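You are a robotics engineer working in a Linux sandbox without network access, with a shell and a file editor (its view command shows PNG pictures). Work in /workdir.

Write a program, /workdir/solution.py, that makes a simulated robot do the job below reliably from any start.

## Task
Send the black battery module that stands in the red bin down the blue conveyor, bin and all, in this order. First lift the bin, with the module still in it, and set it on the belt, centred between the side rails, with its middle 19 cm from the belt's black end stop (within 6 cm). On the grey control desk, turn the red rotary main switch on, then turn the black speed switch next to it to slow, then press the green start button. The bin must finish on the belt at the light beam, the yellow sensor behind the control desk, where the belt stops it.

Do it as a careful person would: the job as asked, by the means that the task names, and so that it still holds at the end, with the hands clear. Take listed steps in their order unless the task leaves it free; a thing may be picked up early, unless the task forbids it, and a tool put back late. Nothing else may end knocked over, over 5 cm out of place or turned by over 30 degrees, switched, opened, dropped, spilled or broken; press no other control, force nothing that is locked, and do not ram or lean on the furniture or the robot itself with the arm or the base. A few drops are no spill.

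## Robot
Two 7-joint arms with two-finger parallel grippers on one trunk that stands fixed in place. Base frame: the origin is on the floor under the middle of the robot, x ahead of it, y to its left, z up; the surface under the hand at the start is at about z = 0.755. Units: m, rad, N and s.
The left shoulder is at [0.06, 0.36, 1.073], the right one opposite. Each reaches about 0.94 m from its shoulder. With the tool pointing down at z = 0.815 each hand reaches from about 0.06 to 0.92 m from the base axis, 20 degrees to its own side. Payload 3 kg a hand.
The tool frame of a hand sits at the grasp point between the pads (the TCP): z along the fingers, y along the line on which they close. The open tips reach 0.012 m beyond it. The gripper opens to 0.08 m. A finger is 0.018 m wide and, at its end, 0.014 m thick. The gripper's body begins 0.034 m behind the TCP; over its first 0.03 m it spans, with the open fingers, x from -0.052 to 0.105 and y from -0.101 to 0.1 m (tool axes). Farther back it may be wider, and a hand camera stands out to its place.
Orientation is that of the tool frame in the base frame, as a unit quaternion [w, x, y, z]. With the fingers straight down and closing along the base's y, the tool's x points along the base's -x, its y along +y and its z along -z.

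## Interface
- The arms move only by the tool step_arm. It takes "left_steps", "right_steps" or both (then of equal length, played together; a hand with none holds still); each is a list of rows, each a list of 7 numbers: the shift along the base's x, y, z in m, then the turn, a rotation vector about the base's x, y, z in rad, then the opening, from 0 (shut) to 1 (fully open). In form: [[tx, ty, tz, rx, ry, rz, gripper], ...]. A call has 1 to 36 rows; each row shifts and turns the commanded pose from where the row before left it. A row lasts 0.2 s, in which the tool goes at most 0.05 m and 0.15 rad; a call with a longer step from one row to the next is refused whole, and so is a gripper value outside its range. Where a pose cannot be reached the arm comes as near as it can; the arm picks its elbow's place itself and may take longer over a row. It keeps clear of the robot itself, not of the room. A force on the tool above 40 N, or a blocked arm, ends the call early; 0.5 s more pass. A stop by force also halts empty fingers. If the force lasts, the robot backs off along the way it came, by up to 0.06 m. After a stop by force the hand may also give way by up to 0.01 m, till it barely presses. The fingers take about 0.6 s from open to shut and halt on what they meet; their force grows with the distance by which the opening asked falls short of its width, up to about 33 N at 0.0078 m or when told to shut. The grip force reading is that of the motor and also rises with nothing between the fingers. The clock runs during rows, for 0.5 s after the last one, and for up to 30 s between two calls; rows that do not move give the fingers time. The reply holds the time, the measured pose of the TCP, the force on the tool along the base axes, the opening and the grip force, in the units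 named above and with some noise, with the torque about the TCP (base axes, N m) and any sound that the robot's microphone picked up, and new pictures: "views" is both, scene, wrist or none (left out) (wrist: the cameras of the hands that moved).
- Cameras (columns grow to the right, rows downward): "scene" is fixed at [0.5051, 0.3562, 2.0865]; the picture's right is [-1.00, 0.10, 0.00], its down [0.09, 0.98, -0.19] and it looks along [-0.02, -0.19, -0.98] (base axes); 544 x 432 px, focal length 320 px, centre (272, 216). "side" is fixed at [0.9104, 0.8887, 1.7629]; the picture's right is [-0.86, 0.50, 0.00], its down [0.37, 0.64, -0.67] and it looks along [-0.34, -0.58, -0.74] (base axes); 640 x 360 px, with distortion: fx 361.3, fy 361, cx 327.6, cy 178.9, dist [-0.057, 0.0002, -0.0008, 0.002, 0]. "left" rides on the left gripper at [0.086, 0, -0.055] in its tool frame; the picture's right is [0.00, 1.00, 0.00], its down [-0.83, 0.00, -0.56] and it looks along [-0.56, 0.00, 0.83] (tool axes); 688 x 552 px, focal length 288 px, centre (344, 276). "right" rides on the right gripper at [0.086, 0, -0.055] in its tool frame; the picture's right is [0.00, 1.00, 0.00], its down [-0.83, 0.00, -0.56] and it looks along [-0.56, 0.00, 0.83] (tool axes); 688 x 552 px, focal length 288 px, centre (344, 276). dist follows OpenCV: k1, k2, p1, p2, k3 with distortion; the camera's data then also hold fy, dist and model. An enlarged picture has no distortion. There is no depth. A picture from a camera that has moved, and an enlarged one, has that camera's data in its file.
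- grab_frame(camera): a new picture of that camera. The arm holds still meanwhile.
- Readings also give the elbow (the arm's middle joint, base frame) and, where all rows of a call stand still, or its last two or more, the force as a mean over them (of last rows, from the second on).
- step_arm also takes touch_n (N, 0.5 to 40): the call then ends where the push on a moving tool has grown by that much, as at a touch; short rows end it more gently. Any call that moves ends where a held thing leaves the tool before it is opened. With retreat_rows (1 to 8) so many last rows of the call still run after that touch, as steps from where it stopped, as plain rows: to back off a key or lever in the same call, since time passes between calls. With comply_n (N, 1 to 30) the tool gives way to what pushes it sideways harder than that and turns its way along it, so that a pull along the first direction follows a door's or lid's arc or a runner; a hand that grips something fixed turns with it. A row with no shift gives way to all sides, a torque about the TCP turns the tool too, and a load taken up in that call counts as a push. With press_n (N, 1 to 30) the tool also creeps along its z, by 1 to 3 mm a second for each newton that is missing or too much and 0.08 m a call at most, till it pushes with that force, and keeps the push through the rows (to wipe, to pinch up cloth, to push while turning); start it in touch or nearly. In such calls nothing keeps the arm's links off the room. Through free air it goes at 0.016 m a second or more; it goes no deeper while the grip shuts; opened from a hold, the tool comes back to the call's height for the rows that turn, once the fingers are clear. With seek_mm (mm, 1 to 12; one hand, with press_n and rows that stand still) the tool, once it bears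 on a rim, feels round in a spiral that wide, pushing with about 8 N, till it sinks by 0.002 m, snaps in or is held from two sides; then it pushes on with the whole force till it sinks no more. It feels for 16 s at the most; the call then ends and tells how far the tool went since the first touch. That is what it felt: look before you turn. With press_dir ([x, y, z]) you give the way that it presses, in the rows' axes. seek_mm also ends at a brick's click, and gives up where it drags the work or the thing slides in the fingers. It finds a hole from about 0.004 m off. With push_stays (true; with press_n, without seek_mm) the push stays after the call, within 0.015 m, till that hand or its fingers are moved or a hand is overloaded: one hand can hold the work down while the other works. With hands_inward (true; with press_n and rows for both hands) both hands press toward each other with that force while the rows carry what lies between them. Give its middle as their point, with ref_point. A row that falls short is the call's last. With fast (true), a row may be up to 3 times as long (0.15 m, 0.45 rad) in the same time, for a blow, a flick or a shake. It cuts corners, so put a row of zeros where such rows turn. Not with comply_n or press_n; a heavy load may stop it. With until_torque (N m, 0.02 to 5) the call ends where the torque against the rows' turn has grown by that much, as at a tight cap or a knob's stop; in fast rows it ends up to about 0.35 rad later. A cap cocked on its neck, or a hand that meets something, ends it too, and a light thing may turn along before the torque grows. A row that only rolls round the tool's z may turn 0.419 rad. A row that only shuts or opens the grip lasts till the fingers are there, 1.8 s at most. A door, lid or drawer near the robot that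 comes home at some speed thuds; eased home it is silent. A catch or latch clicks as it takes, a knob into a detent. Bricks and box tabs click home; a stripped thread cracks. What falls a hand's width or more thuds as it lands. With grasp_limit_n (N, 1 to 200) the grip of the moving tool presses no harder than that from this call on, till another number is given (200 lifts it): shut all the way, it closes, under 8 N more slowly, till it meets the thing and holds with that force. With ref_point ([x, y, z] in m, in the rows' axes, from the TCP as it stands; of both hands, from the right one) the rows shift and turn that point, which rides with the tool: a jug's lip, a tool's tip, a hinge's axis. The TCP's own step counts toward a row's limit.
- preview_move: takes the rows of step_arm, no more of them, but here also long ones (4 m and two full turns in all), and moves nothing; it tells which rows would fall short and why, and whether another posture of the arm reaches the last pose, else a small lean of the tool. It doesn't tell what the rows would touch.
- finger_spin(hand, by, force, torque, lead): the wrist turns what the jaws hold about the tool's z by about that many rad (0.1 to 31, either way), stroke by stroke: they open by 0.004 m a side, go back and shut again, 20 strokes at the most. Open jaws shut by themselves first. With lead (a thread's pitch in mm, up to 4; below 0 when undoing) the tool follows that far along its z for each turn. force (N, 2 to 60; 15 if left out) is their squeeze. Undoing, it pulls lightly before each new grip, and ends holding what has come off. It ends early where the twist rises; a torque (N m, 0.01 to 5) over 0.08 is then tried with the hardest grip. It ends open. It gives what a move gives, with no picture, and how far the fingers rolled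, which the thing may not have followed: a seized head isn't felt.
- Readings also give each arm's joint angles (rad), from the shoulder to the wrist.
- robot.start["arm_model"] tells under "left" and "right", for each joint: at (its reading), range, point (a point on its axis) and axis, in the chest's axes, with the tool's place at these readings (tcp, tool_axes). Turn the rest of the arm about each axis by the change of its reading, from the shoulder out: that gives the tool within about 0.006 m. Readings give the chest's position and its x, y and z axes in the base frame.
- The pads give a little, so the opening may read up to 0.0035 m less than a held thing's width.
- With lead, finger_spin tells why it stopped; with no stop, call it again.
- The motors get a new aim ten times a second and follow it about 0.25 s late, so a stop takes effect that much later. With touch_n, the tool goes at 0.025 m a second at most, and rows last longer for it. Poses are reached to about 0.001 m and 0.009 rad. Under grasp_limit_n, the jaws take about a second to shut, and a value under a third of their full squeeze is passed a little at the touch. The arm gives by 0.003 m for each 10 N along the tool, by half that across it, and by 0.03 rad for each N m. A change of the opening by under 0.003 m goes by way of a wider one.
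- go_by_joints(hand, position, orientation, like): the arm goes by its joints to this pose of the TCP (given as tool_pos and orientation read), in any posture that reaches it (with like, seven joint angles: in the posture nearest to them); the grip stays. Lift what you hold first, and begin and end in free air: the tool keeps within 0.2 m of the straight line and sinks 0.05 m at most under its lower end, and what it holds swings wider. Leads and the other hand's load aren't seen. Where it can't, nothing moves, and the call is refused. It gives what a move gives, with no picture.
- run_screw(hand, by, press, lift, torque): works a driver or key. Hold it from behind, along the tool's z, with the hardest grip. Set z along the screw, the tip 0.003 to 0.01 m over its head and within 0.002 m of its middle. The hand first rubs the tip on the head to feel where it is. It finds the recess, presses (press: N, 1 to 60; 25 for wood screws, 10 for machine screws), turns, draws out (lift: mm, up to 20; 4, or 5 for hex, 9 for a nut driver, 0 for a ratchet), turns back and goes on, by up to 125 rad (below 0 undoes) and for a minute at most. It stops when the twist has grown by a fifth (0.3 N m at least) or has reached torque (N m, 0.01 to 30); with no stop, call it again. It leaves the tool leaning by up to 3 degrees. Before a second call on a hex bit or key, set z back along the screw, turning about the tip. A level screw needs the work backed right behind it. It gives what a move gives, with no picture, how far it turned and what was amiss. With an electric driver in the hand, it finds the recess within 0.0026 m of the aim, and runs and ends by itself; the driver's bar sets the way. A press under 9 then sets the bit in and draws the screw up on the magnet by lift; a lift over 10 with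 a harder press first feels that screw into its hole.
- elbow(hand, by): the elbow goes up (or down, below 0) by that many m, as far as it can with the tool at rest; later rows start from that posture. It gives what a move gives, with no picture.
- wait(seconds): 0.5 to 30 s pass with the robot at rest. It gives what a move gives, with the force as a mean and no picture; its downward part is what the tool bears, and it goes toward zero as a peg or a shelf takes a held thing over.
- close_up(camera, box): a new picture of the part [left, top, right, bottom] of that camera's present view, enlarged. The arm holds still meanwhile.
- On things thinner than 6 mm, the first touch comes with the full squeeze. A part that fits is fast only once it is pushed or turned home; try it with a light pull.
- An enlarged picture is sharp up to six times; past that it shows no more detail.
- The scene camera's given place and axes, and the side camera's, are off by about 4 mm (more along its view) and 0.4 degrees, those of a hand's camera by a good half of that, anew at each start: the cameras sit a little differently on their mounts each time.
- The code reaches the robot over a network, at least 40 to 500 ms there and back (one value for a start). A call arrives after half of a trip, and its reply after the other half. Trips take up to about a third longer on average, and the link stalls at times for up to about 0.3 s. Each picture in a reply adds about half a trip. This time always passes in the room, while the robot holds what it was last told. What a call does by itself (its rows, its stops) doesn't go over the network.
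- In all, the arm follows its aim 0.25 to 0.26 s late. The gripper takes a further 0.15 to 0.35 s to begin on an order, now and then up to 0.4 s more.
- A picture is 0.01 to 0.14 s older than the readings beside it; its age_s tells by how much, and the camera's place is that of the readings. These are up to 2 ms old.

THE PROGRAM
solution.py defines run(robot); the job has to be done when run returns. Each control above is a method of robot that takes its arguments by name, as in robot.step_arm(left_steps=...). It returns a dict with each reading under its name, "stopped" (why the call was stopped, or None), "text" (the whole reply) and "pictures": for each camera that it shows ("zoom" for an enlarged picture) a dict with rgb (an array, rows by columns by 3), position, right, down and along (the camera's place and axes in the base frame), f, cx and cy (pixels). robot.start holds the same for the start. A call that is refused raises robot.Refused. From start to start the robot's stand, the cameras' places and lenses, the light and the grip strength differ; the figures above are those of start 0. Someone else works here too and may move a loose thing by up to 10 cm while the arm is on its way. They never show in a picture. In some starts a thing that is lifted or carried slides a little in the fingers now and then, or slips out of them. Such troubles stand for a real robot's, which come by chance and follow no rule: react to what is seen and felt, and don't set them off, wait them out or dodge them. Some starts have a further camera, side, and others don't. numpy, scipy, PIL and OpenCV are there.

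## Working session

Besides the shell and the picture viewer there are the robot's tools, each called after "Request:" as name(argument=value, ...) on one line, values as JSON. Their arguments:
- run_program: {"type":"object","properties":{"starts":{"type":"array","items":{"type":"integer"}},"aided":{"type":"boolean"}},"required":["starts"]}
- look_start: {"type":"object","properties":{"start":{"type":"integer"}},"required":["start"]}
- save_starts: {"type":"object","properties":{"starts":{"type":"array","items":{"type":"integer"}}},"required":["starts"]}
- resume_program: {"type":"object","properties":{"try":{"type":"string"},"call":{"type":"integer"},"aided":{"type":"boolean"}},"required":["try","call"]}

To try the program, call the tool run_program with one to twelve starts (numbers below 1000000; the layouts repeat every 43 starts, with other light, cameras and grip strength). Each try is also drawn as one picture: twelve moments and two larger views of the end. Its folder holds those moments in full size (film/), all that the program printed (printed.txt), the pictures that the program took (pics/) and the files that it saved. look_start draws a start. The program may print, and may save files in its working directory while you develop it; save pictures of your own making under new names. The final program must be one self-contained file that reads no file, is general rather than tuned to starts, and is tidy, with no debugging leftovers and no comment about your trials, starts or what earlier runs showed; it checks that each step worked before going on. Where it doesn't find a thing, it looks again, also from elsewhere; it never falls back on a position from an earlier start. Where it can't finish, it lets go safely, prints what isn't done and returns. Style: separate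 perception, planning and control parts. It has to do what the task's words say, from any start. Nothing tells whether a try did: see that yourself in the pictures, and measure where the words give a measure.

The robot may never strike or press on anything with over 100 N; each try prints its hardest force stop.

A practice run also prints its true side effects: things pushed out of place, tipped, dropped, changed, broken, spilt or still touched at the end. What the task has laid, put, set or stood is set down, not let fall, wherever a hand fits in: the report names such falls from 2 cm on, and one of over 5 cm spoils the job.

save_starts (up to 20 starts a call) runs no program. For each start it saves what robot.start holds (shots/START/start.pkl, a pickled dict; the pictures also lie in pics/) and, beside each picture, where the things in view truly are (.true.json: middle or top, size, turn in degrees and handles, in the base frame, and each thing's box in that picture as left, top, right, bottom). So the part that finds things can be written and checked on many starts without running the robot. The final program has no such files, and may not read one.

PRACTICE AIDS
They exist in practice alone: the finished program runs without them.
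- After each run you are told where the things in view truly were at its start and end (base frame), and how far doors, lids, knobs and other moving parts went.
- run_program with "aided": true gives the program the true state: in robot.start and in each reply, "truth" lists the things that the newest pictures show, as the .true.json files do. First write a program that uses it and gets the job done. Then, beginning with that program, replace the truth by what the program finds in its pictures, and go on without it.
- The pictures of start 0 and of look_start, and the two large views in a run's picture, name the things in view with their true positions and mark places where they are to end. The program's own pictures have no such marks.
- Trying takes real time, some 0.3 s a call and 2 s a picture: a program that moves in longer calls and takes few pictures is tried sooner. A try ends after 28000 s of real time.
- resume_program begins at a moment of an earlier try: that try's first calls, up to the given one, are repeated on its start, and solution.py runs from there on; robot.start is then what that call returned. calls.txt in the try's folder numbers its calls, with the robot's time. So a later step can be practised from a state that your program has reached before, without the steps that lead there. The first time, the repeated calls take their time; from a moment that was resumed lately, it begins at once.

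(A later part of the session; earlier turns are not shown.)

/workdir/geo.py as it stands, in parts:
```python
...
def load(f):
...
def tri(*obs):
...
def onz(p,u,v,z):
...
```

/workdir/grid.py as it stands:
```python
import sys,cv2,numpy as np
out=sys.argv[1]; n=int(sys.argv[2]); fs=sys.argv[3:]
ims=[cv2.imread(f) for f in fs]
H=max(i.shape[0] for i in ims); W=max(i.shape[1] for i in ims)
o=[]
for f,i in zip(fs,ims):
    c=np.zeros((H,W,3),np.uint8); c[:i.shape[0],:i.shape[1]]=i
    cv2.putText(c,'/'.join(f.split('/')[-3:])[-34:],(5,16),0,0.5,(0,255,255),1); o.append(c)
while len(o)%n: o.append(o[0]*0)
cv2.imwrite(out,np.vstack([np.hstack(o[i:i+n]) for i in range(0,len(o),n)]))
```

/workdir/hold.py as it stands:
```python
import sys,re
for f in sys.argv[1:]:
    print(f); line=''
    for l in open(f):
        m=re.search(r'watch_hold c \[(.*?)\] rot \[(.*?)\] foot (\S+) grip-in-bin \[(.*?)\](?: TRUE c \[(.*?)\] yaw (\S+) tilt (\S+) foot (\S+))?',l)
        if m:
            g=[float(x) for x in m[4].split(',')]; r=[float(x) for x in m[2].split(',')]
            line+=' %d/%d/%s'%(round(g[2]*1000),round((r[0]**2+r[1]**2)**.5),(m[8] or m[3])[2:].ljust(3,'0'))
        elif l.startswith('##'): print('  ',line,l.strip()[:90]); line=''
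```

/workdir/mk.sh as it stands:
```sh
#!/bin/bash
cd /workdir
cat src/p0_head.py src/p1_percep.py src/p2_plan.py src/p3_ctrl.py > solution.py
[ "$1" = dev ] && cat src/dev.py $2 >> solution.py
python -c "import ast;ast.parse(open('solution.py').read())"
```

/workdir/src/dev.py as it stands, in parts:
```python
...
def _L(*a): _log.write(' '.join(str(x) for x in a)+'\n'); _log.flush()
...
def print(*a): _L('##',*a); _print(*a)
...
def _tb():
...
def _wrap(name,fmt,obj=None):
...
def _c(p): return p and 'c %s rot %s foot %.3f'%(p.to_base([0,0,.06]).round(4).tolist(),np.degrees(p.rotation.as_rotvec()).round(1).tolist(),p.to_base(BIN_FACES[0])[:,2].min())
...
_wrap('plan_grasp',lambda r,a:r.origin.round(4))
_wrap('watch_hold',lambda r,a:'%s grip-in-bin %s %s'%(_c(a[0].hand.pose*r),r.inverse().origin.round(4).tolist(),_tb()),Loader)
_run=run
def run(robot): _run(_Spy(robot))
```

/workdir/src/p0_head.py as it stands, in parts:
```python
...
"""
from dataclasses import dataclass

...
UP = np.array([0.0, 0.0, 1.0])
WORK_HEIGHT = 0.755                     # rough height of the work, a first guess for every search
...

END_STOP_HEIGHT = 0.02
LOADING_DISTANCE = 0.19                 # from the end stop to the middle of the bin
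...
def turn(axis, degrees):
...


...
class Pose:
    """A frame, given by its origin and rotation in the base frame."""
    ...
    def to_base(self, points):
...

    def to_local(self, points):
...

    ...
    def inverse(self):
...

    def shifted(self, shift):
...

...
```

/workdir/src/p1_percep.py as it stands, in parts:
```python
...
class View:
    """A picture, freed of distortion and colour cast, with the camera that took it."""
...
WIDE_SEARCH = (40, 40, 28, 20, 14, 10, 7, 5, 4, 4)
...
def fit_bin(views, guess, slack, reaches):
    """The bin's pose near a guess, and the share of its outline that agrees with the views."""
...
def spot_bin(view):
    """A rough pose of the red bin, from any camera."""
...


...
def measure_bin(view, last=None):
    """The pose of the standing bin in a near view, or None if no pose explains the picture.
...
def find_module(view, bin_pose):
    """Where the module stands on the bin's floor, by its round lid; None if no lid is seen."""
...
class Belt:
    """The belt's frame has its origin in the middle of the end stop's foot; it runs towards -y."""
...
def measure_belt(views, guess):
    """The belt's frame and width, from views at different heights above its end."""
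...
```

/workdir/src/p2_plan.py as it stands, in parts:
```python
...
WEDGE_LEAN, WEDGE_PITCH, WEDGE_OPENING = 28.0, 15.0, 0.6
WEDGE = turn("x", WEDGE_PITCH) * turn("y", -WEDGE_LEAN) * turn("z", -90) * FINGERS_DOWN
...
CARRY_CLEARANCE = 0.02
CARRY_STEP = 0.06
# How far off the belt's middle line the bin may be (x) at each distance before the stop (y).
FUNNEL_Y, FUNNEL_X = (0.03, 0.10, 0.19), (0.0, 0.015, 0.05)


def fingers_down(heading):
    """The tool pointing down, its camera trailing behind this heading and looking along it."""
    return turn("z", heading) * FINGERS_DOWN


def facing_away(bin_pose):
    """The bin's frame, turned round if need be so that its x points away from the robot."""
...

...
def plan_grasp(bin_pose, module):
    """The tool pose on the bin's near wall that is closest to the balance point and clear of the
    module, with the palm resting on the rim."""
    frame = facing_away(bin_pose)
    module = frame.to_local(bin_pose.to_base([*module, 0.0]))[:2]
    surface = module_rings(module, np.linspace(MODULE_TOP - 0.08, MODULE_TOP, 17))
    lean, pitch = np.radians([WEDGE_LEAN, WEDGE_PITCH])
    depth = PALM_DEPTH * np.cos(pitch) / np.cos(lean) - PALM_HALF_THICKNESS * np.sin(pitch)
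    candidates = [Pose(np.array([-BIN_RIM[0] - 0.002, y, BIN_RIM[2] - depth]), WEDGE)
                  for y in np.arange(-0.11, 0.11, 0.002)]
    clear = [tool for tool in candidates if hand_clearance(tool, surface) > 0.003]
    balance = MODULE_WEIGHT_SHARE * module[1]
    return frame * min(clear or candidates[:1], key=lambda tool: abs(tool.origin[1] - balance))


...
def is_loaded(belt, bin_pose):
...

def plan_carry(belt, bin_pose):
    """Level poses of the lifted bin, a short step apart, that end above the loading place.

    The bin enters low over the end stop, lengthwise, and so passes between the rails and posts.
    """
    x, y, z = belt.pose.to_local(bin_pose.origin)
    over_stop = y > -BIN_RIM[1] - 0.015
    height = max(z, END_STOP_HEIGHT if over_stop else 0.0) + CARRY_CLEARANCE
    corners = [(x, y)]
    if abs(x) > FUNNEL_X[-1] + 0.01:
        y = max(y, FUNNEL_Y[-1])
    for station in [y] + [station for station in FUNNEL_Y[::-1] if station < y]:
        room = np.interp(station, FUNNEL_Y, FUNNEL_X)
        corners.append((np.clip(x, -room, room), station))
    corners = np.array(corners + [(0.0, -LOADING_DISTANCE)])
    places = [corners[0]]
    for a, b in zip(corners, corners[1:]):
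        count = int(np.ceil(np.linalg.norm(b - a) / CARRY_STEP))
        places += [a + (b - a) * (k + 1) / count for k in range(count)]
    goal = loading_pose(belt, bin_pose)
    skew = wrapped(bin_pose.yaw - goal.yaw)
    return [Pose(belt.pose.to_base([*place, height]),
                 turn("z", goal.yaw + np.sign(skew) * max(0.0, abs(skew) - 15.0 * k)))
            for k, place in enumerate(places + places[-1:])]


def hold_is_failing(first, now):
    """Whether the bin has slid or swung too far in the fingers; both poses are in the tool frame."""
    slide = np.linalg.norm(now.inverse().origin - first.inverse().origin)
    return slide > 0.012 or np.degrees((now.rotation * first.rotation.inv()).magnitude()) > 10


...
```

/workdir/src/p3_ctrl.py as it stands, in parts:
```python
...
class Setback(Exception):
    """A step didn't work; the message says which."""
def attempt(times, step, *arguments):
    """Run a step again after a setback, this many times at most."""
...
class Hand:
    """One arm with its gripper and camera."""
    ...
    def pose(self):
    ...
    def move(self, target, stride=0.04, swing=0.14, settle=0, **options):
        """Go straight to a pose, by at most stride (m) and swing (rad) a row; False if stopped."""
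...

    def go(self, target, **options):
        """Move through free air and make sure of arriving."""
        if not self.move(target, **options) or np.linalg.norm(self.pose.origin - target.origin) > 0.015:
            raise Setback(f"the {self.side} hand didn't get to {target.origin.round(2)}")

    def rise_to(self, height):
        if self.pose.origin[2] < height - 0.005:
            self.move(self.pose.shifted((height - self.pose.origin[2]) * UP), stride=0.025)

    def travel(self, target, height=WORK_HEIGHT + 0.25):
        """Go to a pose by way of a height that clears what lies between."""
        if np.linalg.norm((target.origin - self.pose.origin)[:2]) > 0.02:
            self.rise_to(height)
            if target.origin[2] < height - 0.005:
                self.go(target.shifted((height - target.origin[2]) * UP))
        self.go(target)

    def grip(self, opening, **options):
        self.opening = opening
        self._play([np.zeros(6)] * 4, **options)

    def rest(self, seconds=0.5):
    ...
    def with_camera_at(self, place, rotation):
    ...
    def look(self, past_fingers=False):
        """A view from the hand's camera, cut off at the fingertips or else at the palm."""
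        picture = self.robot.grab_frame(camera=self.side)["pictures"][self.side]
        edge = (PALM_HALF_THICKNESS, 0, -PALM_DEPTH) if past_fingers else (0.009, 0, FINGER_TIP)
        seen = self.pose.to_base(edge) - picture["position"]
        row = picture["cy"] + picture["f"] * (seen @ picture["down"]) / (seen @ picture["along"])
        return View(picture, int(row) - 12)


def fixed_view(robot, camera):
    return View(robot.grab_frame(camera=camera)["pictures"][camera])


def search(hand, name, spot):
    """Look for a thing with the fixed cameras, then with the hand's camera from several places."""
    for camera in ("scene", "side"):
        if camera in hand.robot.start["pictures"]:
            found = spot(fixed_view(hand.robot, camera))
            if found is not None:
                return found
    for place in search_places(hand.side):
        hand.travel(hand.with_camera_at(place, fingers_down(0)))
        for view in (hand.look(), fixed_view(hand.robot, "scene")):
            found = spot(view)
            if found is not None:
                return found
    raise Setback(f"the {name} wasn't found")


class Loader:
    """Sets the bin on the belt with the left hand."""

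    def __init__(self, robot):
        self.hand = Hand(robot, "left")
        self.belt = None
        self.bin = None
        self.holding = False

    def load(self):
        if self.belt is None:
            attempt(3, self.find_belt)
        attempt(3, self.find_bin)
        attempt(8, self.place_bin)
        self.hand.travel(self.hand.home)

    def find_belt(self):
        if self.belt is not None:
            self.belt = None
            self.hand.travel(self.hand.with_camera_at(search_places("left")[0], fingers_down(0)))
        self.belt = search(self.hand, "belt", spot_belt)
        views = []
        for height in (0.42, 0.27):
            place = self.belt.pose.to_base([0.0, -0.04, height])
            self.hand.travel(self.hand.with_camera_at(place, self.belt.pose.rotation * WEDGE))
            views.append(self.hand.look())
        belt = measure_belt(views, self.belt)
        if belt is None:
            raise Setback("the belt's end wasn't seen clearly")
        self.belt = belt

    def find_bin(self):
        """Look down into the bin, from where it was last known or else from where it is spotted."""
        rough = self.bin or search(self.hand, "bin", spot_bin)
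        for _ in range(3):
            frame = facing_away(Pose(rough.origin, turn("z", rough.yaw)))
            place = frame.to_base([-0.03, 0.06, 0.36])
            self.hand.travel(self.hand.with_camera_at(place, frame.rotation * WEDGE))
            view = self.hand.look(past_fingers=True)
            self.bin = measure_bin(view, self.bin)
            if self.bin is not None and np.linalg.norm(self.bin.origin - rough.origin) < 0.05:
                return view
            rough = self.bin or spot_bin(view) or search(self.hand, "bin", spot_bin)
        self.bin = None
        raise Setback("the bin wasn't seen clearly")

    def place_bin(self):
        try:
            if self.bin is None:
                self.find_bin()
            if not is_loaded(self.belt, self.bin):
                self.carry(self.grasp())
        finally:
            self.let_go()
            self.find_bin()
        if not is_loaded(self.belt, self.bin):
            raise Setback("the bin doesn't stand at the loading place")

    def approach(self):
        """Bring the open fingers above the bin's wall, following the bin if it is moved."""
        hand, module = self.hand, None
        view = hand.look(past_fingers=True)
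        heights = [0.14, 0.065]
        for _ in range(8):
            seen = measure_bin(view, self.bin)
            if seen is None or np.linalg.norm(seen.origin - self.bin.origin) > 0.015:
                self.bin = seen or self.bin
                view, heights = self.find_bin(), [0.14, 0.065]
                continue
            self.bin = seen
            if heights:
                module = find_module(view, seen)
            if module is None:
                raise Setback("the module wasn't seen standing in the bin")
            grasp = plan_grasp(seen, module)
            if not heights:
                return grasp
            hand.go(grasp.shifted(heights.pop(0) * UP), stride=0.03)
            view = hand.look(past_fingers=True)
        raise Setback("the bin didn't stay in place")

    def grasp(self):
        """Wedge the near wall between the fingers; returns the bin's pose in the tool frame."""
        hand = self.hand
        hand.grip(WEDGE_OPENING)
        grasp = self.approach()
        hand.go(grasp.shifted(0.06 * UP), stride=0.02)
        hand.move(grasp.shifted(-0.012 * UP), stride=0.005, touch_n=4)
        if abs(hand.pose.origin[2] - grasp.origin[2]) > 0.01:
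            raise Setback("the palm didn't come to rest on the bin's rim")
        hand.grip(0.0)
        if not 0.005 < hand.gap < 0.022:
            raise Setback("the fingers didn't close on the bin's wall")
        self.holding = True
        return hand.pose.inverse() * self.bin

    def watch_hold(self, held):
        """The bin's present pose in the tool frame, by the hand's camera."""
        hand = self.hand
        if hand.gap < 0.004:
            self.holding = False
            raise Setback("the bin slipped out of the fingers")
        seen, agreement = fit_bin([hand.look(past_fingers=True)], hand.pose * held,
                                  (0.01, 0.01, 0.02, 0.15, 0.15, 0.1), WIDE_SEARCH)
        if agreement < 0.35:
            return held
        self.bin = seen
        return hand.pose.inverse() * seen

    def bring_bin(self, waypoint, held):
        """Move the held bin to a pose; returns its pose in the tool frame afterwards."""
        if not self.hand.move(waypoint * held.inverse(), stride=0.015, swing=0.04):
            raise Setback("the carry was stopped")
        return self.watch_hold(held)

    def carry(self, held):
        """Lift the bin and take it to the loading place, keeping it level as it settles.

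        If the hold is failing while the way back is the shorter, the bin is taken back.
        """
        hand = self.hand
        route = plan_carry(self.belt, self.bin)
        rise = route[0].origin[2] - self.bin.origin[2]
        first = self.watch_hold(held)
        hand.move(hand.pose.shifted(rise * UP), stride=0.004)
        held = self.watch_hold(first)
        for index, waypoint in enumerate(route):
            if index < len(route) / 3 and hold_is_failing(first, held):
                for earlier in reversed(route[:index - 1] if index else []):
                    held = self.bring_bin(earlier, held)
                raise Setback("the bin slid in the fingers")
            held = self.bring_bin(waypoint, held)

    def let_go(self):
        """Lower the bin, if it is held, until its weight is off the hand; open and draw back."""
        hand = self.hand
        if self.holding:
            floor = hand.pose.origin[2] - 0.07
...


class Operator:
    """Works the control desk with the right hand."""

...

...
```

View /workdir/pics/g.png

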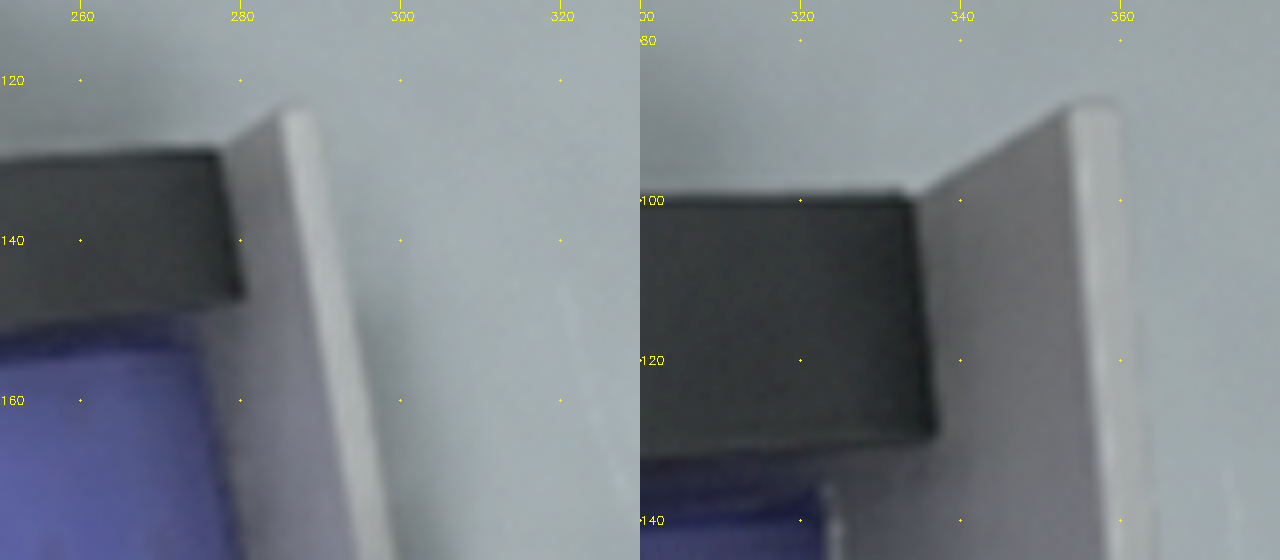

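```bash
cd /workdir; python - <<'E'
import geo,cv2,numpy as np
a=geo.load('runs/016_start7/pics/003_left.png'); b=geo.load('runs/016_start7/pics/006_left.png')
for n,p,q in (('bar outer',(277.5,128.5),(334.3,99.3)),('bar inner',(280.5,147.3),(337.2,129.2)),('rail top',(285.2,123.5),(353.7,88)),('belt corner',(274.5,149),(324,135))):
    print(n,geo.tri((a,*p),(b,*q)))
for z in (0.775,0.78,0.79,0.8): print(z,'near rail end',geo.onz(a,15,153,z),geo.onz(a,24,152,z),'bar near',geo.onz(a,28,147,z),geo.onz(a,42,174,z),'pallet',geo.onz(a,165,80,0.771))
E
python grid.py pics/g.png 2 runs/016_start7/pics/03[579]_left.png runs/016_start7/pics/042_left.png; grep -n "" runs/016_start7/calls.txt | sed -n 30,38p | cut -c1-150
```

```text
bar outer (array([0.9494, 0.4943, 0.7938]), [[-0.1, -0.2], [0.2, 0.3]])
bar inner (array([0.9485, 0.4732, 0.7945]), [[-0.0, -0.0], [0.1, 0.1]])
rail top (array([0.9507, 0.4948, 0.8229]), [[-0.1, -0.1], [0.1, 0.2]])
belt corner (array([0.9478, 0.4732, 0.7687]), [[0.2, 0.5], [-0.2, -0.8]])
0.775 near rail end [0.7017 0.4932 0.775 ] [0.7082 0.4934 0.775 ] bar near [0.7126 0.4973 0.775 ] [0.7133 0.473  0.775 ] pallet [0.8446 0.5512 0.771 ]
0.78 near rail end [0.7034 0.4925 0.78  ] [0.7098 0.4928 0.78  ] bar near [0.7142 0.4966 0.78  ] [0.7149 0.4726 0.78  ] pallet [0.8446 0.5512 0.771 ]
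0.79 near rail end [0.7067 0.4913 0.79  ] [0.713  0.4915 0.79  ] bar near [0.7173 0.4953 0.79  ] [0.718  0.4719 0.79  ] pallet [0.8446 0.5512 0.771 ]
0.8 near rail end [0.7101 0.4901 0.8   ] [0.7162 0.4903 0.8   ] bar near [0.7204 0.494  0.8   ] [0.7211 0.4712 0.8   ] pallet [0.8446 0.5512 0.771 ]
30:30 37.7 s step_arm
31:31 37.9 s grab_frame
32:32 39.5 s step_arm
33:33 39.7 s grab_frame
34:34 41.5 s step_arm
35:35 41.7 s grab_frame
36:36 43.3 s step_arm
37:37 43.5 s grab_frame
38:38 44.9 s step_arm
```

View /workdir/pics/g.png

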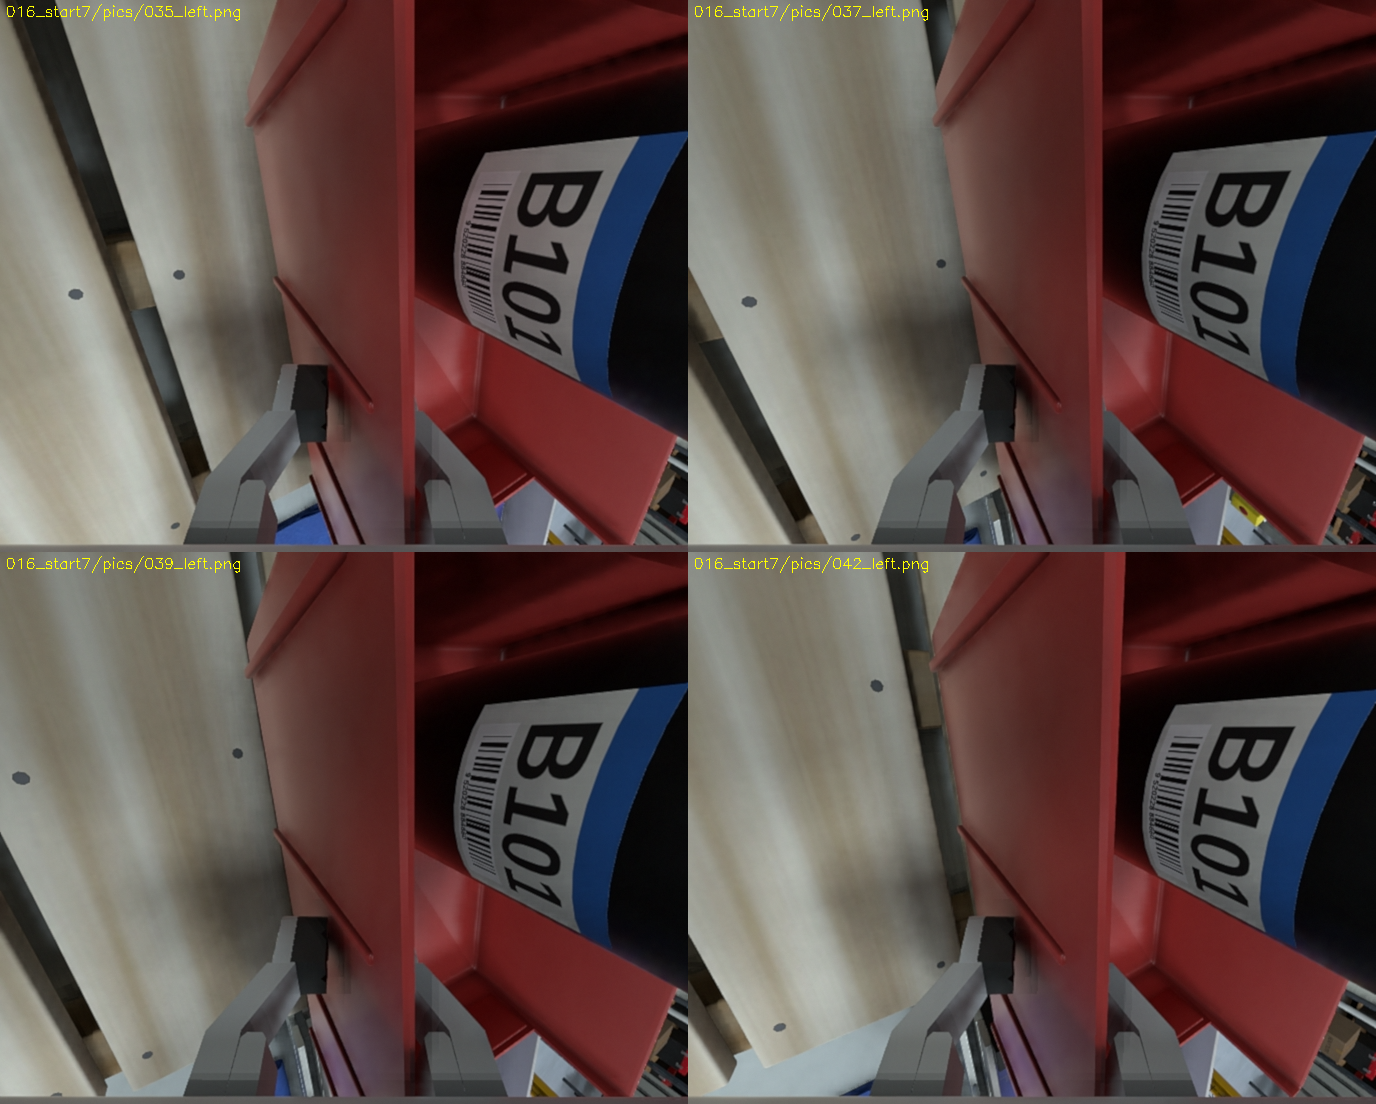

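```bash
cd /workdir; f(){ sed -e 's/TRUE/\n        TRUE/' | grep -v " pic " | sed -e 's/= watch_hold//' | cut -c1-170; }; sed -n '/^2[4-9] step/,/^3[89] step/p' runs/016_start11/log.txt | head -30 | f; echo; python hold.py runs/015*/log.txt;  sed -n '/^2[2-9] step/,/^3[89] step/p' runs/016_start13/log.txt | head -14 | f
```

```text
24 step l t 34.8 p [0.5474, 0.6744, 0.8817] F [-1.3, -0.1, -9.3] M [-0.2, 0.85, -0.01] gap 0.0105 31.7  
    c [0.6319, 0.6499, 0.8543] rot [-0.3, 0.3, 0.2] foot 0.793 grip-in-bin [-0.0845, 0.0247, 0.0871] 
        TRUE c [0.631, 0.651, 0.853] yaw 0.0 tilt 0 foot 0.792 mod [0.63, 0.721, 0.877]
26 step l t 36.9 p [0.6016, 0.6748, 0.8895] F [-3.2, 1.1, 0.7] M [-0.12, 0.48, 0.09] gap 0.0083 32.4  
    c [0.6864, 0.6443, 0.8475] rot [0.3, -0.1, -0.9] foot 0.787 grip-in-bin [-0.0852, 0.0294, 0.102] 
        TRUE c [0.687, 0.648, 0.831] yaw -2.0 tilt 0 foot 0.771 mod [0.686, 0.72, 0.855]
28 step l t 39.1 p [0.5478, 0.6786, 0.8946] F [-0.5, -1.1, -7.8] M [-0.02, 0.47, -0.05] gap 0.0084 31.9  
    c [0.632, 0.6467, 0.8357] rot [-1.2, 1.3, -4.7] foot 0.771 grip-in-bin [-0.0878, 0.0237, 0.1176] 
        TRUE c [0.631, 0.648, 0.835] yaw -5.0 tilt 2 foot 0.771 mod [0.634, 0.719, 0.857]
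30 step l t 42.1 p [0.4898, 0.672, 0.9117] F [-0.2, 1.0, -8.2] M [0.0, 0.6, 0.0] gap 0.0103 31.9  
    c [0.5706, 0.6424, 0.8462] rot [-2.3, 5.9, -2.3] foot 0.773 grip-in-bin [-0.0882, 0.0238, 0.118] 
        TRUE c [0.57, 0.644, 0.845] yaw -2.0 tilt 7 foot 0.77 mod [0.572, 0.716, 0.866]
32 step l t 45.1 p [0.4914, 0.6708, 0.8912] F [0.0, 1.5, -3.6] M [-0.1, 0.47, -0.12] gap 0.0084 31.9 {'touch_n': 8} stopped in row 9 (left hand): the force on the tool ch
33 wait l t 46.4 p [0.4916, 0.6707, 0.8912] F [-1.0, -1.3, -3.5] M [0.0, 0.48, -0.07] gap 0.0084 32.0 {'seconds': 0.5} 
34 step l t 48.0 p [0.4916, 0.6707, 0.8912] F [-1.0, -0.2, 2.2] M [0.2, 0.46, -0.04] gap 0.0084 32.5  
35 step l t 52.8 p [0.4826, 0.6685, 0.888] F [-0.4, -0.2, 0.2] M [-0.01, -0.03, -0.06] gap 0.0484 0.0  
36 step l t 54.8 p [0.4899, 0.6693, 1.0026] F [-0.3, 0.0, -0.3] M [0.01, -0.04, -0.03] gap 0.0484 0.0  
37 step l t 56.2 p [0.5582, 0.6309, 1.0791] F [-0.2, -0.3, -0.6] M [0.0, 0.0, 0.01] gap 0.0484 0.1  
   = measure_bin c [0.5724, 0.6406, 0.8399] rot [0.0, 0.0, -1.4] foot 0.780 
        TRUE c [0.572, 0.644, 0.831] yaw -1.0 tilt 0 foot 0.771 mod [0.57, 0.715, 0.855]
## Trying again: the bin slid in the fingers.
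39 step l t 58.4 p [0.5582, 0.631, 1.0788] F [-1.0, 0.3, 0.3] M [0.01, -0.01, 0.0] gap 0.0484 0.0  

runs/015_start3/log.txt
    89/1/771 89/2/795 88/0/794 90/0/793 94/4/783 93/0/795 93/1/796 93/0/795 93/0/796 94/1/795 94/0/792 93/0/794 94/0/793 93/1/794 92/1/794 96/1/796 96/1/795 ## Done: the bin stands on the belt at the light beam.
runs/015_start5/log.txt
    84/0/771 84/1/792 84/0/792 85/0/793 84/1/793 84/1/794 84/0/791 84/0/793 83/0/793 84/0/793 84/0/792 90/4/780 90/2/789 88/1/793 90/1/792 92/1/792 93/0/794 ## Done: the bin stands on the belt at the light beam.
22 step l t 27.9 p [0.4944, 0.724, 0.8803] F [1.3, -0.7, -9.6] M [-0.21, 0.9, 0.03] gap 0.0105 32.8  
    c [0.5761, 0.6981, 0.8556] rot [0.2, -0.4, 0.1] foot 0.795 grip-in-bin [-0.0815, 0.0261, 0.0851] 
        TRUE c [0.579, 0.7, 0.853] yaw 0.0 tilt 0 foot 0.792 mod [0.578, 0.77, 0.877]
24 step l t 29.8 p [0.5533, 0.7261, 0.8871] F [-0.4, 0.9, 2.2] M [0.04, 0.6, 0.17] gap 0.0098 32.6  
    c [0.6348, 0.7028, 0.8498] rot [-4.0, 1.9, -0.6] foot 0.778 grip-in-bin [-0.083, 0.0198, 0.096] 
        TRUE c [0.638, 0.703, 0.831] yaw -1.0 tilt 0 foot 0.771 mod [0.642, 0.774, 0.855]
26 step l t 31.5 p [0.4893, 0.7164, 0.8891] F [0.2, -0.5, -8.8] M [-0.04, 0.61, -0.11] gap 0.009 33.1  
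    c [0.5695, 0.6837, 0.8348] rot [-0.3, 0.1, -6.1] foot 0.774 grip-in-bin [-0.0833, 0.0237, 0.1143] 
        TRUE c [0.572, 0.686, 0.832] yaw -6.0 tilt 0 foot 0.771 mod [0.583, 0.756, 0.856]
28 step l t 33.0 p [0.4892, 0.7156, 0.8881] F [0.1, -1.0, -4.9] M [0.26, 0.61, -0.01] gap 0.0088 32.9 {'touch_n': 8} stopped in row 3 (left hand): the force on the tool c
29 wait l t 34.4 p [0.4905, 0.7162, 0.8883] F [0.7, 0.2, -4.3] M [0.3, 0.61, 0.0] gap 0.0088 33.5 {'seconds': 0.5} 
30 step l t 35.9 p [0.4905, 0.7161, 0.8883] F [2.3, 0.5, -0.7] M [0.09, 0.59, -0.08] gap 0.0088 33.0  
31 step l t 37.3 p [0.4904, 0.7162, 0.8883] F [1.5, -1.3, 5.6] M [0.1, 0.58, -0.01] gap 0.0088 33.2  
32 step l t 40.0 p [0.4871, 0.7151, 0.8884] F [-0.2, -0.4, 0.2] M [0.01, -0.02, 0.01] gap 0.0476 0.0  
```

```bash
cd /workdir; cp -r src src_v1; python - <<'E'
import re
s=open('src/p0_head.py').read()
s=s.replace("END_STOP_HEIGHT = 0.02","END_STOP_HEIGHT = 0.03")
open('src/p0_head.py','w').write(s)

s=open('src/p2_plan.py').read()
old=s[s.index("# How far off the belt's middle line"):s.index("def fingers_down")]
s=s.replace(old,'''# The way in over the end stop. For each place of the bin's middle along the belt: how far off the
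# belt's middle line the bin may be there, and how high above the belt its floor is to be.
WAY_IN = np.array([(-LOADING_DISTANCE, 0.0, CARRY_CLEARANCE),
                   (-0.16, 0.0, END_STOP_HEIGHT + CARRY_CLEARANCE),
                   (0.03, 0.0, END_STOP_HEIGHT + CARRY_CLEARANCE),
                   (0.12, 0.015, END_STOP_HEIGHT + CARRY_CLEARANCE + 0.005),
                   (0.18, 0.02, END_STOP_HEIGHT + CARRY_CLEARANCE + 0.005),
                   (0.21, 0.04, CARRY_CLEARANCE)])

# Places of the camera in the bin's frame from which it looks down into the bin.
BIN_VIEWPOINTS = ((-0.03, 0.06, 0.36), (-0.08, 0.03, 0.33), (-0.05, 0.10, 0.31))


''')
old=s[s.index("def plan_carry"):s.index("    places = [corners[0]]")]
s=s.replace(old,'''def plan_carry(belt, bin_pose):
    """Level poses of the lifted bin, a short step apart, that end above the loading place.

    The bin enters lengthwise over the end stop, and so passes between the rails and posts. It
    stays just above something that would bear it all the way.
    """
    x, y, z = belt.pose.to_local(bin_pose.origin)
    stations, rooms, heights = WAY_IN.T

    def corner(across, along):
        least = z + CARRY_CLEARANCE if along > 0 else 0.0
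        return across, along, max(least, np.interp(along, stations, heights))

    corners = [corner(x, y)]
    if abs(x) > rooms[-1] + 0.01:
        y = max(y, stations[-1])
    for station in [y, *stations[stations < y - 0.01][::-1]]:
        room = np.interp(station, stations, rooms)
        corners.append(corner(np.clip(x, -room, room), station))
    corners = np.array(corners + [corner(0.0, -LOADING_DISTANCE)])
''')
s=s.replace('''    return [Pose(belt.pose.to_base([*place, height]),
                 turn("z", goal.yaw + np.sign(skew) * max(0.0, abs(skew) - 15.0 * k)))
            for k, place in enumerate(places + places[-1:])]''','''    return [Pose(belt.pose.to_base(place),
                 turn("z", goal.yaw + np.sign(skew) * max(0.0, abs(skew) - 15.0 * k)))
            for k, place in enumerate(places + places[-1:])]''')
s=s.replace("return slide > 0.012 or np.degrees((now.rotation * first.rotation.inv()).magnitude()) > 10","return slide > 0.015 or np.degrees((now.rotation * first.rotation.inv()).magnitude()) > 12")
open('src/p2_plan.py','w').write(s)

s=open('src/p3_ctrl.py').read()
old=s[s.index("    def travel(self"):s.index("    def grip(self")]
s=s.replace(old,'''    def travel(self, target, height=WORK_HEIGHT + 0.25, tolerance=0.015):
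        """Go to a pose by way of a height that clears what lies between."""
        if np.linalg.norm((target.origin - self.pose.origin)[:2]) > 0.02:
            self.rise_to(height)
            if target.origin[2] < height - 0.005:
                self.go(target.shifted((height - target.origin[2]) * UP), tolerance)
        self.go(target, tolerance)

''')
old=s[s.index("    def go(self"):s.index("    def rise_to")]
s=s.replace(old,'''    def go(self, target, tolerance=0.015, **options):
        """Move through free air and make sure of arriving."""
        self.move(target, **options)
        if np.linalg.norm(self.pose.origin - target.origin) > tolerance:
            raise Setback(f"the {self.side} hand didn't get to {target.origin.round(2)}")

''')
s=s.replace('''def fixed_view(robot''','''    def look_from(self, place, rotation, past_fingers=False):
        """A view from high above the work, from as near to this place as the camera gets."""
        self.travel(self.with_camera_at(place, rotation), tolerance=0.12)
        return self.look(past_fingers)


def fixed_view(robot''').replace("return View(picture, int(row) - 12)\n\n\n    def look_from","return View(picture, int(row) - 12)\n\n    def look_from")
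s=s.replace('''        hand.travel(hand.with_camera_at(place, fingers_down(0)))
        for view in (hand.look(), fixed_view(hand.robot, "scene")):''','''        for view in (hand.look_from(place, fingers_down(0)), fixed_view(hand.robot, "scene")):''')

old=s[s.index("class Loader:"):s.index("class Operator:")]
s=s.replace(old,'''class Loader:
    """Sets the bin on the belt with the left hand."""

    def __init__(self, robot):
        self.hand = Hand(robot, "left")
        self.belt = None
        self.bin = None
        self.viewpoints = deque(BIN_VIEWPOINTS)
        self.holding = False

    def load(self):
        if self.belt is None:
            attempt(3, self.find_belt)
        attempt(10, self.place_bin)
        self.hand.travel(self.hand.home)

    def find_belt(self):
        rough = search(self.hand, "belt", spot_belt)
        for aside, along in ((0.0, -0.04), (-0.05, -0.02), (-0.02, -0.08)):
            views = [self.hand.look_from(rough.pose.to_base([aside, along, height]),
                                         rough.pose.rotation * WEDGE) for height in (0.42, 0.27)]
            self.belt = measure_belt(views, rough)
            if self.belt is not None:
                return
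        self.hand.travel(self.hand.home)
        raise Setback("the belt's end wasn't seen clearly")

    def find_bin(self):
        """Look down into the bin, from where it was last known or else from where it is spotted."""
        rough = self.bin or search(self.hand, "bin", spot_bin)
        for _ in range(4):
            frame = facing_away(Pose(rough.origin, turn("z", rough.yaw)))
            view = self.hand.look_from(frame.to_base(self.viewpoints[0]), frame.rotation * WEDGE, True)
            self.bin = measure_bin(view, self.bin)
            if self.bin is None:
                self.viewpoints.rotate()
            elif np.linalg.norm(self.bin.origin - rough.origin) < 0.05:
                return view
            rough = self.bin or spot_bin(view) or search(self.hand, "bin", spot_bin)
        self.bin = None
        raise Setback("the bin wasn't seen clearly")

    def place_bin(self):
        """Take the bin from wherever it stands to the loading place, and check it there."""
        view = self.find_bin()
        if not is_loaded(self.belt, self.bin):
            try:
                self.carry(self.grasp(view))
            finally:
                self.let_go()
            view = self.find_bin()
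            if not is_loaded(self.belt, self.bin):
                raise Setback("the bin doesn't stand at the loading place")
        self.locate_module(view)

    def locate_module(self, view):
        module = find_module(view, self.bin)
        if module is None:
            self.viewpoints.rotate()
            raise Setback("the module wasn't seen standing in the bin")
        return self.bin.to_base([*module, 0.0])

    def approach(self, view):
        """Bring the open fingers above the bin's wall; returns the pose for the grasp."""
        hand = self.hand
        module = self.locate_module(view)
        for height in (0.14, 0.065):
            hand.go(plan_grasp(self.bin, module).shifted(height * UP), stride=0.03)
            view = hand.look(past_fingers=True)
            expected, self.bin = self.bin, measure_bin(view, self.bin)
            if self.bin is None or np.linalg.norm(self.bin.origin - expected.origin) > 0.02:
                raise Setback("the bin isn't where it was")
            if height > 0.1:
                module = self.locate_module(view)
        return plan_grasp(self.bin, module)

    def grasp(self, view):
        """Wedge the near wall between the fingers; returns the bin's pose in the tool frame."""
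        hand = self.hand
        hand.grip(WEDGE_OPENING)
        grasp = self.approach(view)
        hand.go(grasp.shifted(0.06 * UP), stride=0.02)
        hand.move(grasp.shifted(-0.014 * UP), stride=0.004, touch_n=4)
        if abs(hand.pose.origin[2] - grasp.origin[2]) > 0.012:
            raise Setback("the palm didn't come to rest on the bin's rim")
        hand.grip(0.0)
        if not 0.005 < hand.gap < 0.022:
            raise Setback("the fingers didn't close on the bin's wall")
        self.holding = True
        return hand.pose.inverse() * self.bin

    def watch_hold(self, held):
        """The bin's present pose in the tool frame, by the hand's camera."""
        hand = self.hand
        if hand.gap < 0.004:
            self.holding = False
            raise Setback("the bin slipped out of the fingers")
        for _ in range(2):
            seen, agreement = fit_bin([hand.look(past_fingers=True)], hand.pose * held,
                                      (0.01, 0.01, 0.02, 0.15, 0.15, 0.1), WIDE_SEARCH)
            held = hand.pose.inverse() * seen
            if agreement > 0.35:
                self.bin = seen
                return held
        raise Setback("the bin doesn't hang in the fingers as it should")

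    def carry(self, held):
        """Lift the bin and take it to the loading place, keeping it level as it settles.

        At a touch it is drawn back and goes on a little higher. If the hold fails, the carry ends.
        """
        hand = self.hand
        route = plan_carry(self.belt, self.bin)
        rise = route[0].origin[2] - self.bin.origin[2]
        first = self.watch_hold(held)
        hand.move(hand.pose.shifted(rise * UP), stride=0.004)
        held = self.watch_hold(first)
        hand.move(route[0] * held.inverse(), stride=0.005, swing=0.04, settle=3)
        weight, held = hand.load, self.watch_hold(held)
        index, touches = 1, 0
        while index < len(route):
            if hold_is_failing(first, held) or hand.load < 0.35 * weight:
                raise Setback("the bin slid in the fingers")
            waypoint = route[index].shifted(0.003 * touches * UP)
            arrived = hand.move(waypoint * held.inverse(), stride=0.005, swing=0.04, touch_n=5)
            held = self.watch_hold(held)
            if arrived:
                index += 1
            elif not hold_is_failing(first, held) and hand.load >= 0.35 * weight:
                touches += 1
                if touches > 4:
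                    raise Setback("something is in the bin's way")
                back = np.clip(route[index - 1].origin - self.bin.origin, -0.012, 0.012)
                level = Pose(self.bin.origin + back + 0.003 * touches * UP, waypoint.rotation)
                hand.move(level * held.inverse(), stride=0.005, swing=0.04)
                held = self.watch_hold(held)

    def let_go(self):
        """Lower the bin, if it is held, until its weight is off the hand; open and draw back."""
        hand = self.hand
        if self.holding:
            floor = hand.pose.origin[2] - 0.08
            hand.rest()
            if hand.load > 6:
                hand.move(hand.pose.shifted(-0.07 * UP), stride=0.004, touch_n=hand.load - 2)
                hand.rest()
            while hand.load > 0.5 and hand.gap > 0.004 and hand.pose.origin[2] > floor:
                if not hand.move(hand.pose.shifted(-0.002 * UP), settle=3):
                    break
            self.holding = False
        hand.grip(WEDGE_OPENING)
        hand.rise_to(WORK_HEIGHT + 0.25)


''')
open('src/p3_ctrl.py','w').write(s)

s=open('src/p0_head.py').read()
s=s.replace("from dataclasses import dataclass","from collections import deque\nfrom dataclasses import dataclass")
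open('src/p0_head.py','w').write(s)
s=open('src/p2_plan.py').read()
s=s.replace("module = frame.to_local(bin_pose.to_base([*module, 0.0]))[:2]","module = frame.to_local(module)[:2]")
open('src/p2_plan.py','w').write(s)

s=open('src/dev.py').read()
s=s.replace("_run=run","_wrap('fit_bin',lambda r,a:'agree %.2f'%r[1]) if 0 else None\n_fb=fit_bin\ndef fit_bin(v,g,s,r):\n    o=_fb(v,g,s,r)\n    if s[0]==0.01: _L('   agree %.2f'%o[1])\n    return o\n_run=run")
open('src/dev.py','w').write(s+'\n')
E
./mk.sh dev; python - <<'E'
exec(open('/workdir/src/p0_head.py').read()+open('/workdir/src/p1_percep.py').read()+open('/workdir/src/p2_plan.py').read())
b=Belt(Pose(np.array([0.835,0.375,0.756]),Rotation.identity()),.116)
for o in ([0.58,0.6,0.773],[0.6,0.5,0.773],[0.82,0.42,0.78],[0.83,0.3,0.778],[0.82,0.12,0.76]):
    print(o,[tuple(p.origin.round(3).tolist()) for p in plan_carry(b,Pose(np.array(o),turn('z',5)))])
E
```

```text
[0.58, 0.6, 0.773] [(0.58, 0.6, 0.793), (0.634, 0.6, 0.793), (0.688, 0.6, 0.793), (0.741, 0.6, 0.793), (0.795, 0.6, 0.793), (0.795, 0.585, 0.793), (0.815, 0.555, 0.811), (0.818, 0.525, 0.811), (0.82, 0.495, 0.811), (0.828, 0.45, 0.808), (0.835, 0.405, 0.806), (0.835, 0.358, 0.806), (0.835, 0.31, 0.806), (0.835, 0.262, 0.806), (0.835, 0.215, 0.806), (0.835, 0.185, 0.776), (0.835, 0.185, 0.776)]
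[0.6, 0.5, 0.773] [(0.6, 0.5, 0.811), (0.649, 0.521, 0.806), (0.698, 0.542, 0.802), (0.746, 0.564, 0.798), (0.795, 0.585, 0.793), (0.815, 0.555, 0.811), (0.818, 0.525, 0.811), (0.82, 0.495, 0.811), (0.828, 0.45, 0.808), (0.835, 0.405, 0.806), (0.835, 0.358, 0.806), (0.835, 0.31, 0.806), (0.835, 0.262, 0.806), (0.835, 0.215, 0.806), (0.835, 0.185, 0.776), (0.835, 0.185, 0.776)]
[0.82, 0.42, 0.78] [(0.82, 0.42, 0.807), (0.832, 0.42, 0.807), (0.835, 0.405, 0.806), (0.835, 0.358, 0.806), (0.835, 0.31, 0.806), (0.835, 0.262, 0.806), (0.835, 0.215, 0.806), (0.835, 0.185, 0.776), (0.835, 0.185, 0.776)]
[0.83, 0.3, 0.778] [(0.83, 0.3, 0.806), (0.835, 0.3, 0.806), (0.835, 0.258, 0.806), (0.835, 0.215, 0.806), (0.835, 0.185, 0.776), (0.835, 0.185, 0.776)]
[0.82, 0.12, 0.76] [(0.82, 0.12, 0.776), (0.835, 0.12, 0.776), (0.835, 0.152, 0.776), (0.835, 0.185, 0.776), (0.835, 0.185, 0.776)]
```

```bash
cd /workdir; python - <<'E'
s=open('src/p3_ctrl.py').read()
s=s.replace('''        self.viewpoints = deque(BIN_VIEWPOINTS)
        self.holding = False
''','''        self.viewpoints = deque(BIN_VIEWPOINTS)
        self.held = None                # the bin's pose in the tool frame, while it is held
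        self.extra_height = 0.0
''')
s=s.replace('''                self.carry(self.grasp(view))
''','''                self.grasp(view)
                self.carry()
''')
s=s.replace('''"""Wedge the near wall between the fingers; returns the bin's pose in the tool frame."""''','''"""Wedge the near wall between the fingers."""''')
old=s[s.index("        self.holding = True"):s.index("    def let_go(self)")]
s=s.replace(old,'''        self.held = hand.pose.inverse() * self.bin

    def watch_hold(self):
        """Find the held bin again with the hand's camera."""
        hand = self.hand
        if hand.gap < 0.004:
            self.held = None
            raise Setback("the bin slipped out of the fingers")
        for _ in range(2):
            self.bin, agreement = fit_bin([hand.look(past_fingers=True)], hand.pose * self.held,
                                          (0.01, 0.01, 0.02, 0.15, 0.15, 0.1), WIDE_SEARCH)
            self.held = hand.pose.inverse() * self.bin
            if agreement > 0.35:
                return
        raise Setback("the bin doesn't hang in the fingers as it should")

    def bring_bin(self, pose, first_hold, **options):
        """Move the held bin to a pose and check the hold; False if the move was stopped."""
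        target = pose.shifted(self.extra_height * UP) * self.held.inverse()
        arrived = self.hand.move(target, stride=0.005, swing=0.04, **options)
        self.watch_hold()
        if hold_is_failing(first_hold, self.held) or self.hand.load < LEAST_LOAD:
            raise Setback("the bin slid in the fingers")
        return arrived

    def carry(self):
        """Lift the bin and take it to the loading place, keeping it level as it settles.

        At a touch it is drawn back and goes on a little higher. If the hold fails, the carry ends.
        """
        route = plan_carry(self.belt, self.bin)
        rise = route[0].origin[2] - self.bin.origin[2]
        self.watch_hold()
        first_hold = self.held
        self.hand.move(self.hand.pose.shifted(rise * UP), stride=0.004)
        self.watch_hold()
        self.bring_bin(route[0], first_hold)
        for behind, ahead in zip(route, route[1:]):
            for _ in range(4):
                if self.bring_bin(ahead, first_hold, touch_n=5):
                    break
                self.extra_height = min(self.extra_height + 0.003, 0.012)
                self.bring_bin(plan_retreat(self.bin, behind, ahead), first_hold)
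            else:
                raise Setback("something is in the bin's way")

''')
s=s.replace("        if self.holding:\n","        if self.held is not None:\n").replace("            self.holding = False\n        hand.grip(WEDGE","            self.held = None\n        hand.grip(WEDGE")
open('src/p3_ctrl.py','w').write(s)
s=open('src/p2_plan.py').read()
s=s.replace('''def hold_is_failing''','''def plan_retreat(bin_pose, behind, ahead):
    """A level pose a little way back, for a bin that was stopped between these two poses."""
    place = bin_pose.origin + np.clip(behind.origin - bin_pose.origin, -0.012, 0.012)
    place[2] = max(behind.origin[2], ahead.origin[2])
    return Pose(place, turn("z", bin_pose.yaw))


def hold_is_failing''')
s=s.replace("CARRY_STEP = 0.06\n","CARRY_STEP = 0.06\nLEAST_LOAD = 2.5                        # with less on the hand, the bin rests on something\n")
open('src/p2_plan.py','w').write(s)
s=open('src/dev.py').read()
s=s.replace("(_c(a[0].hand.pose*r),r.inverse().origin.round(4).tolist(),_tb())","(_c(a[0].bin),a[0].held.inverse().origin.round(4).tolist(),_tb())")
open('src/dev.py','w').write(s)
E
grep -n holding src/*.py; ./mk.sh dev
```

```text
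(no output)
```

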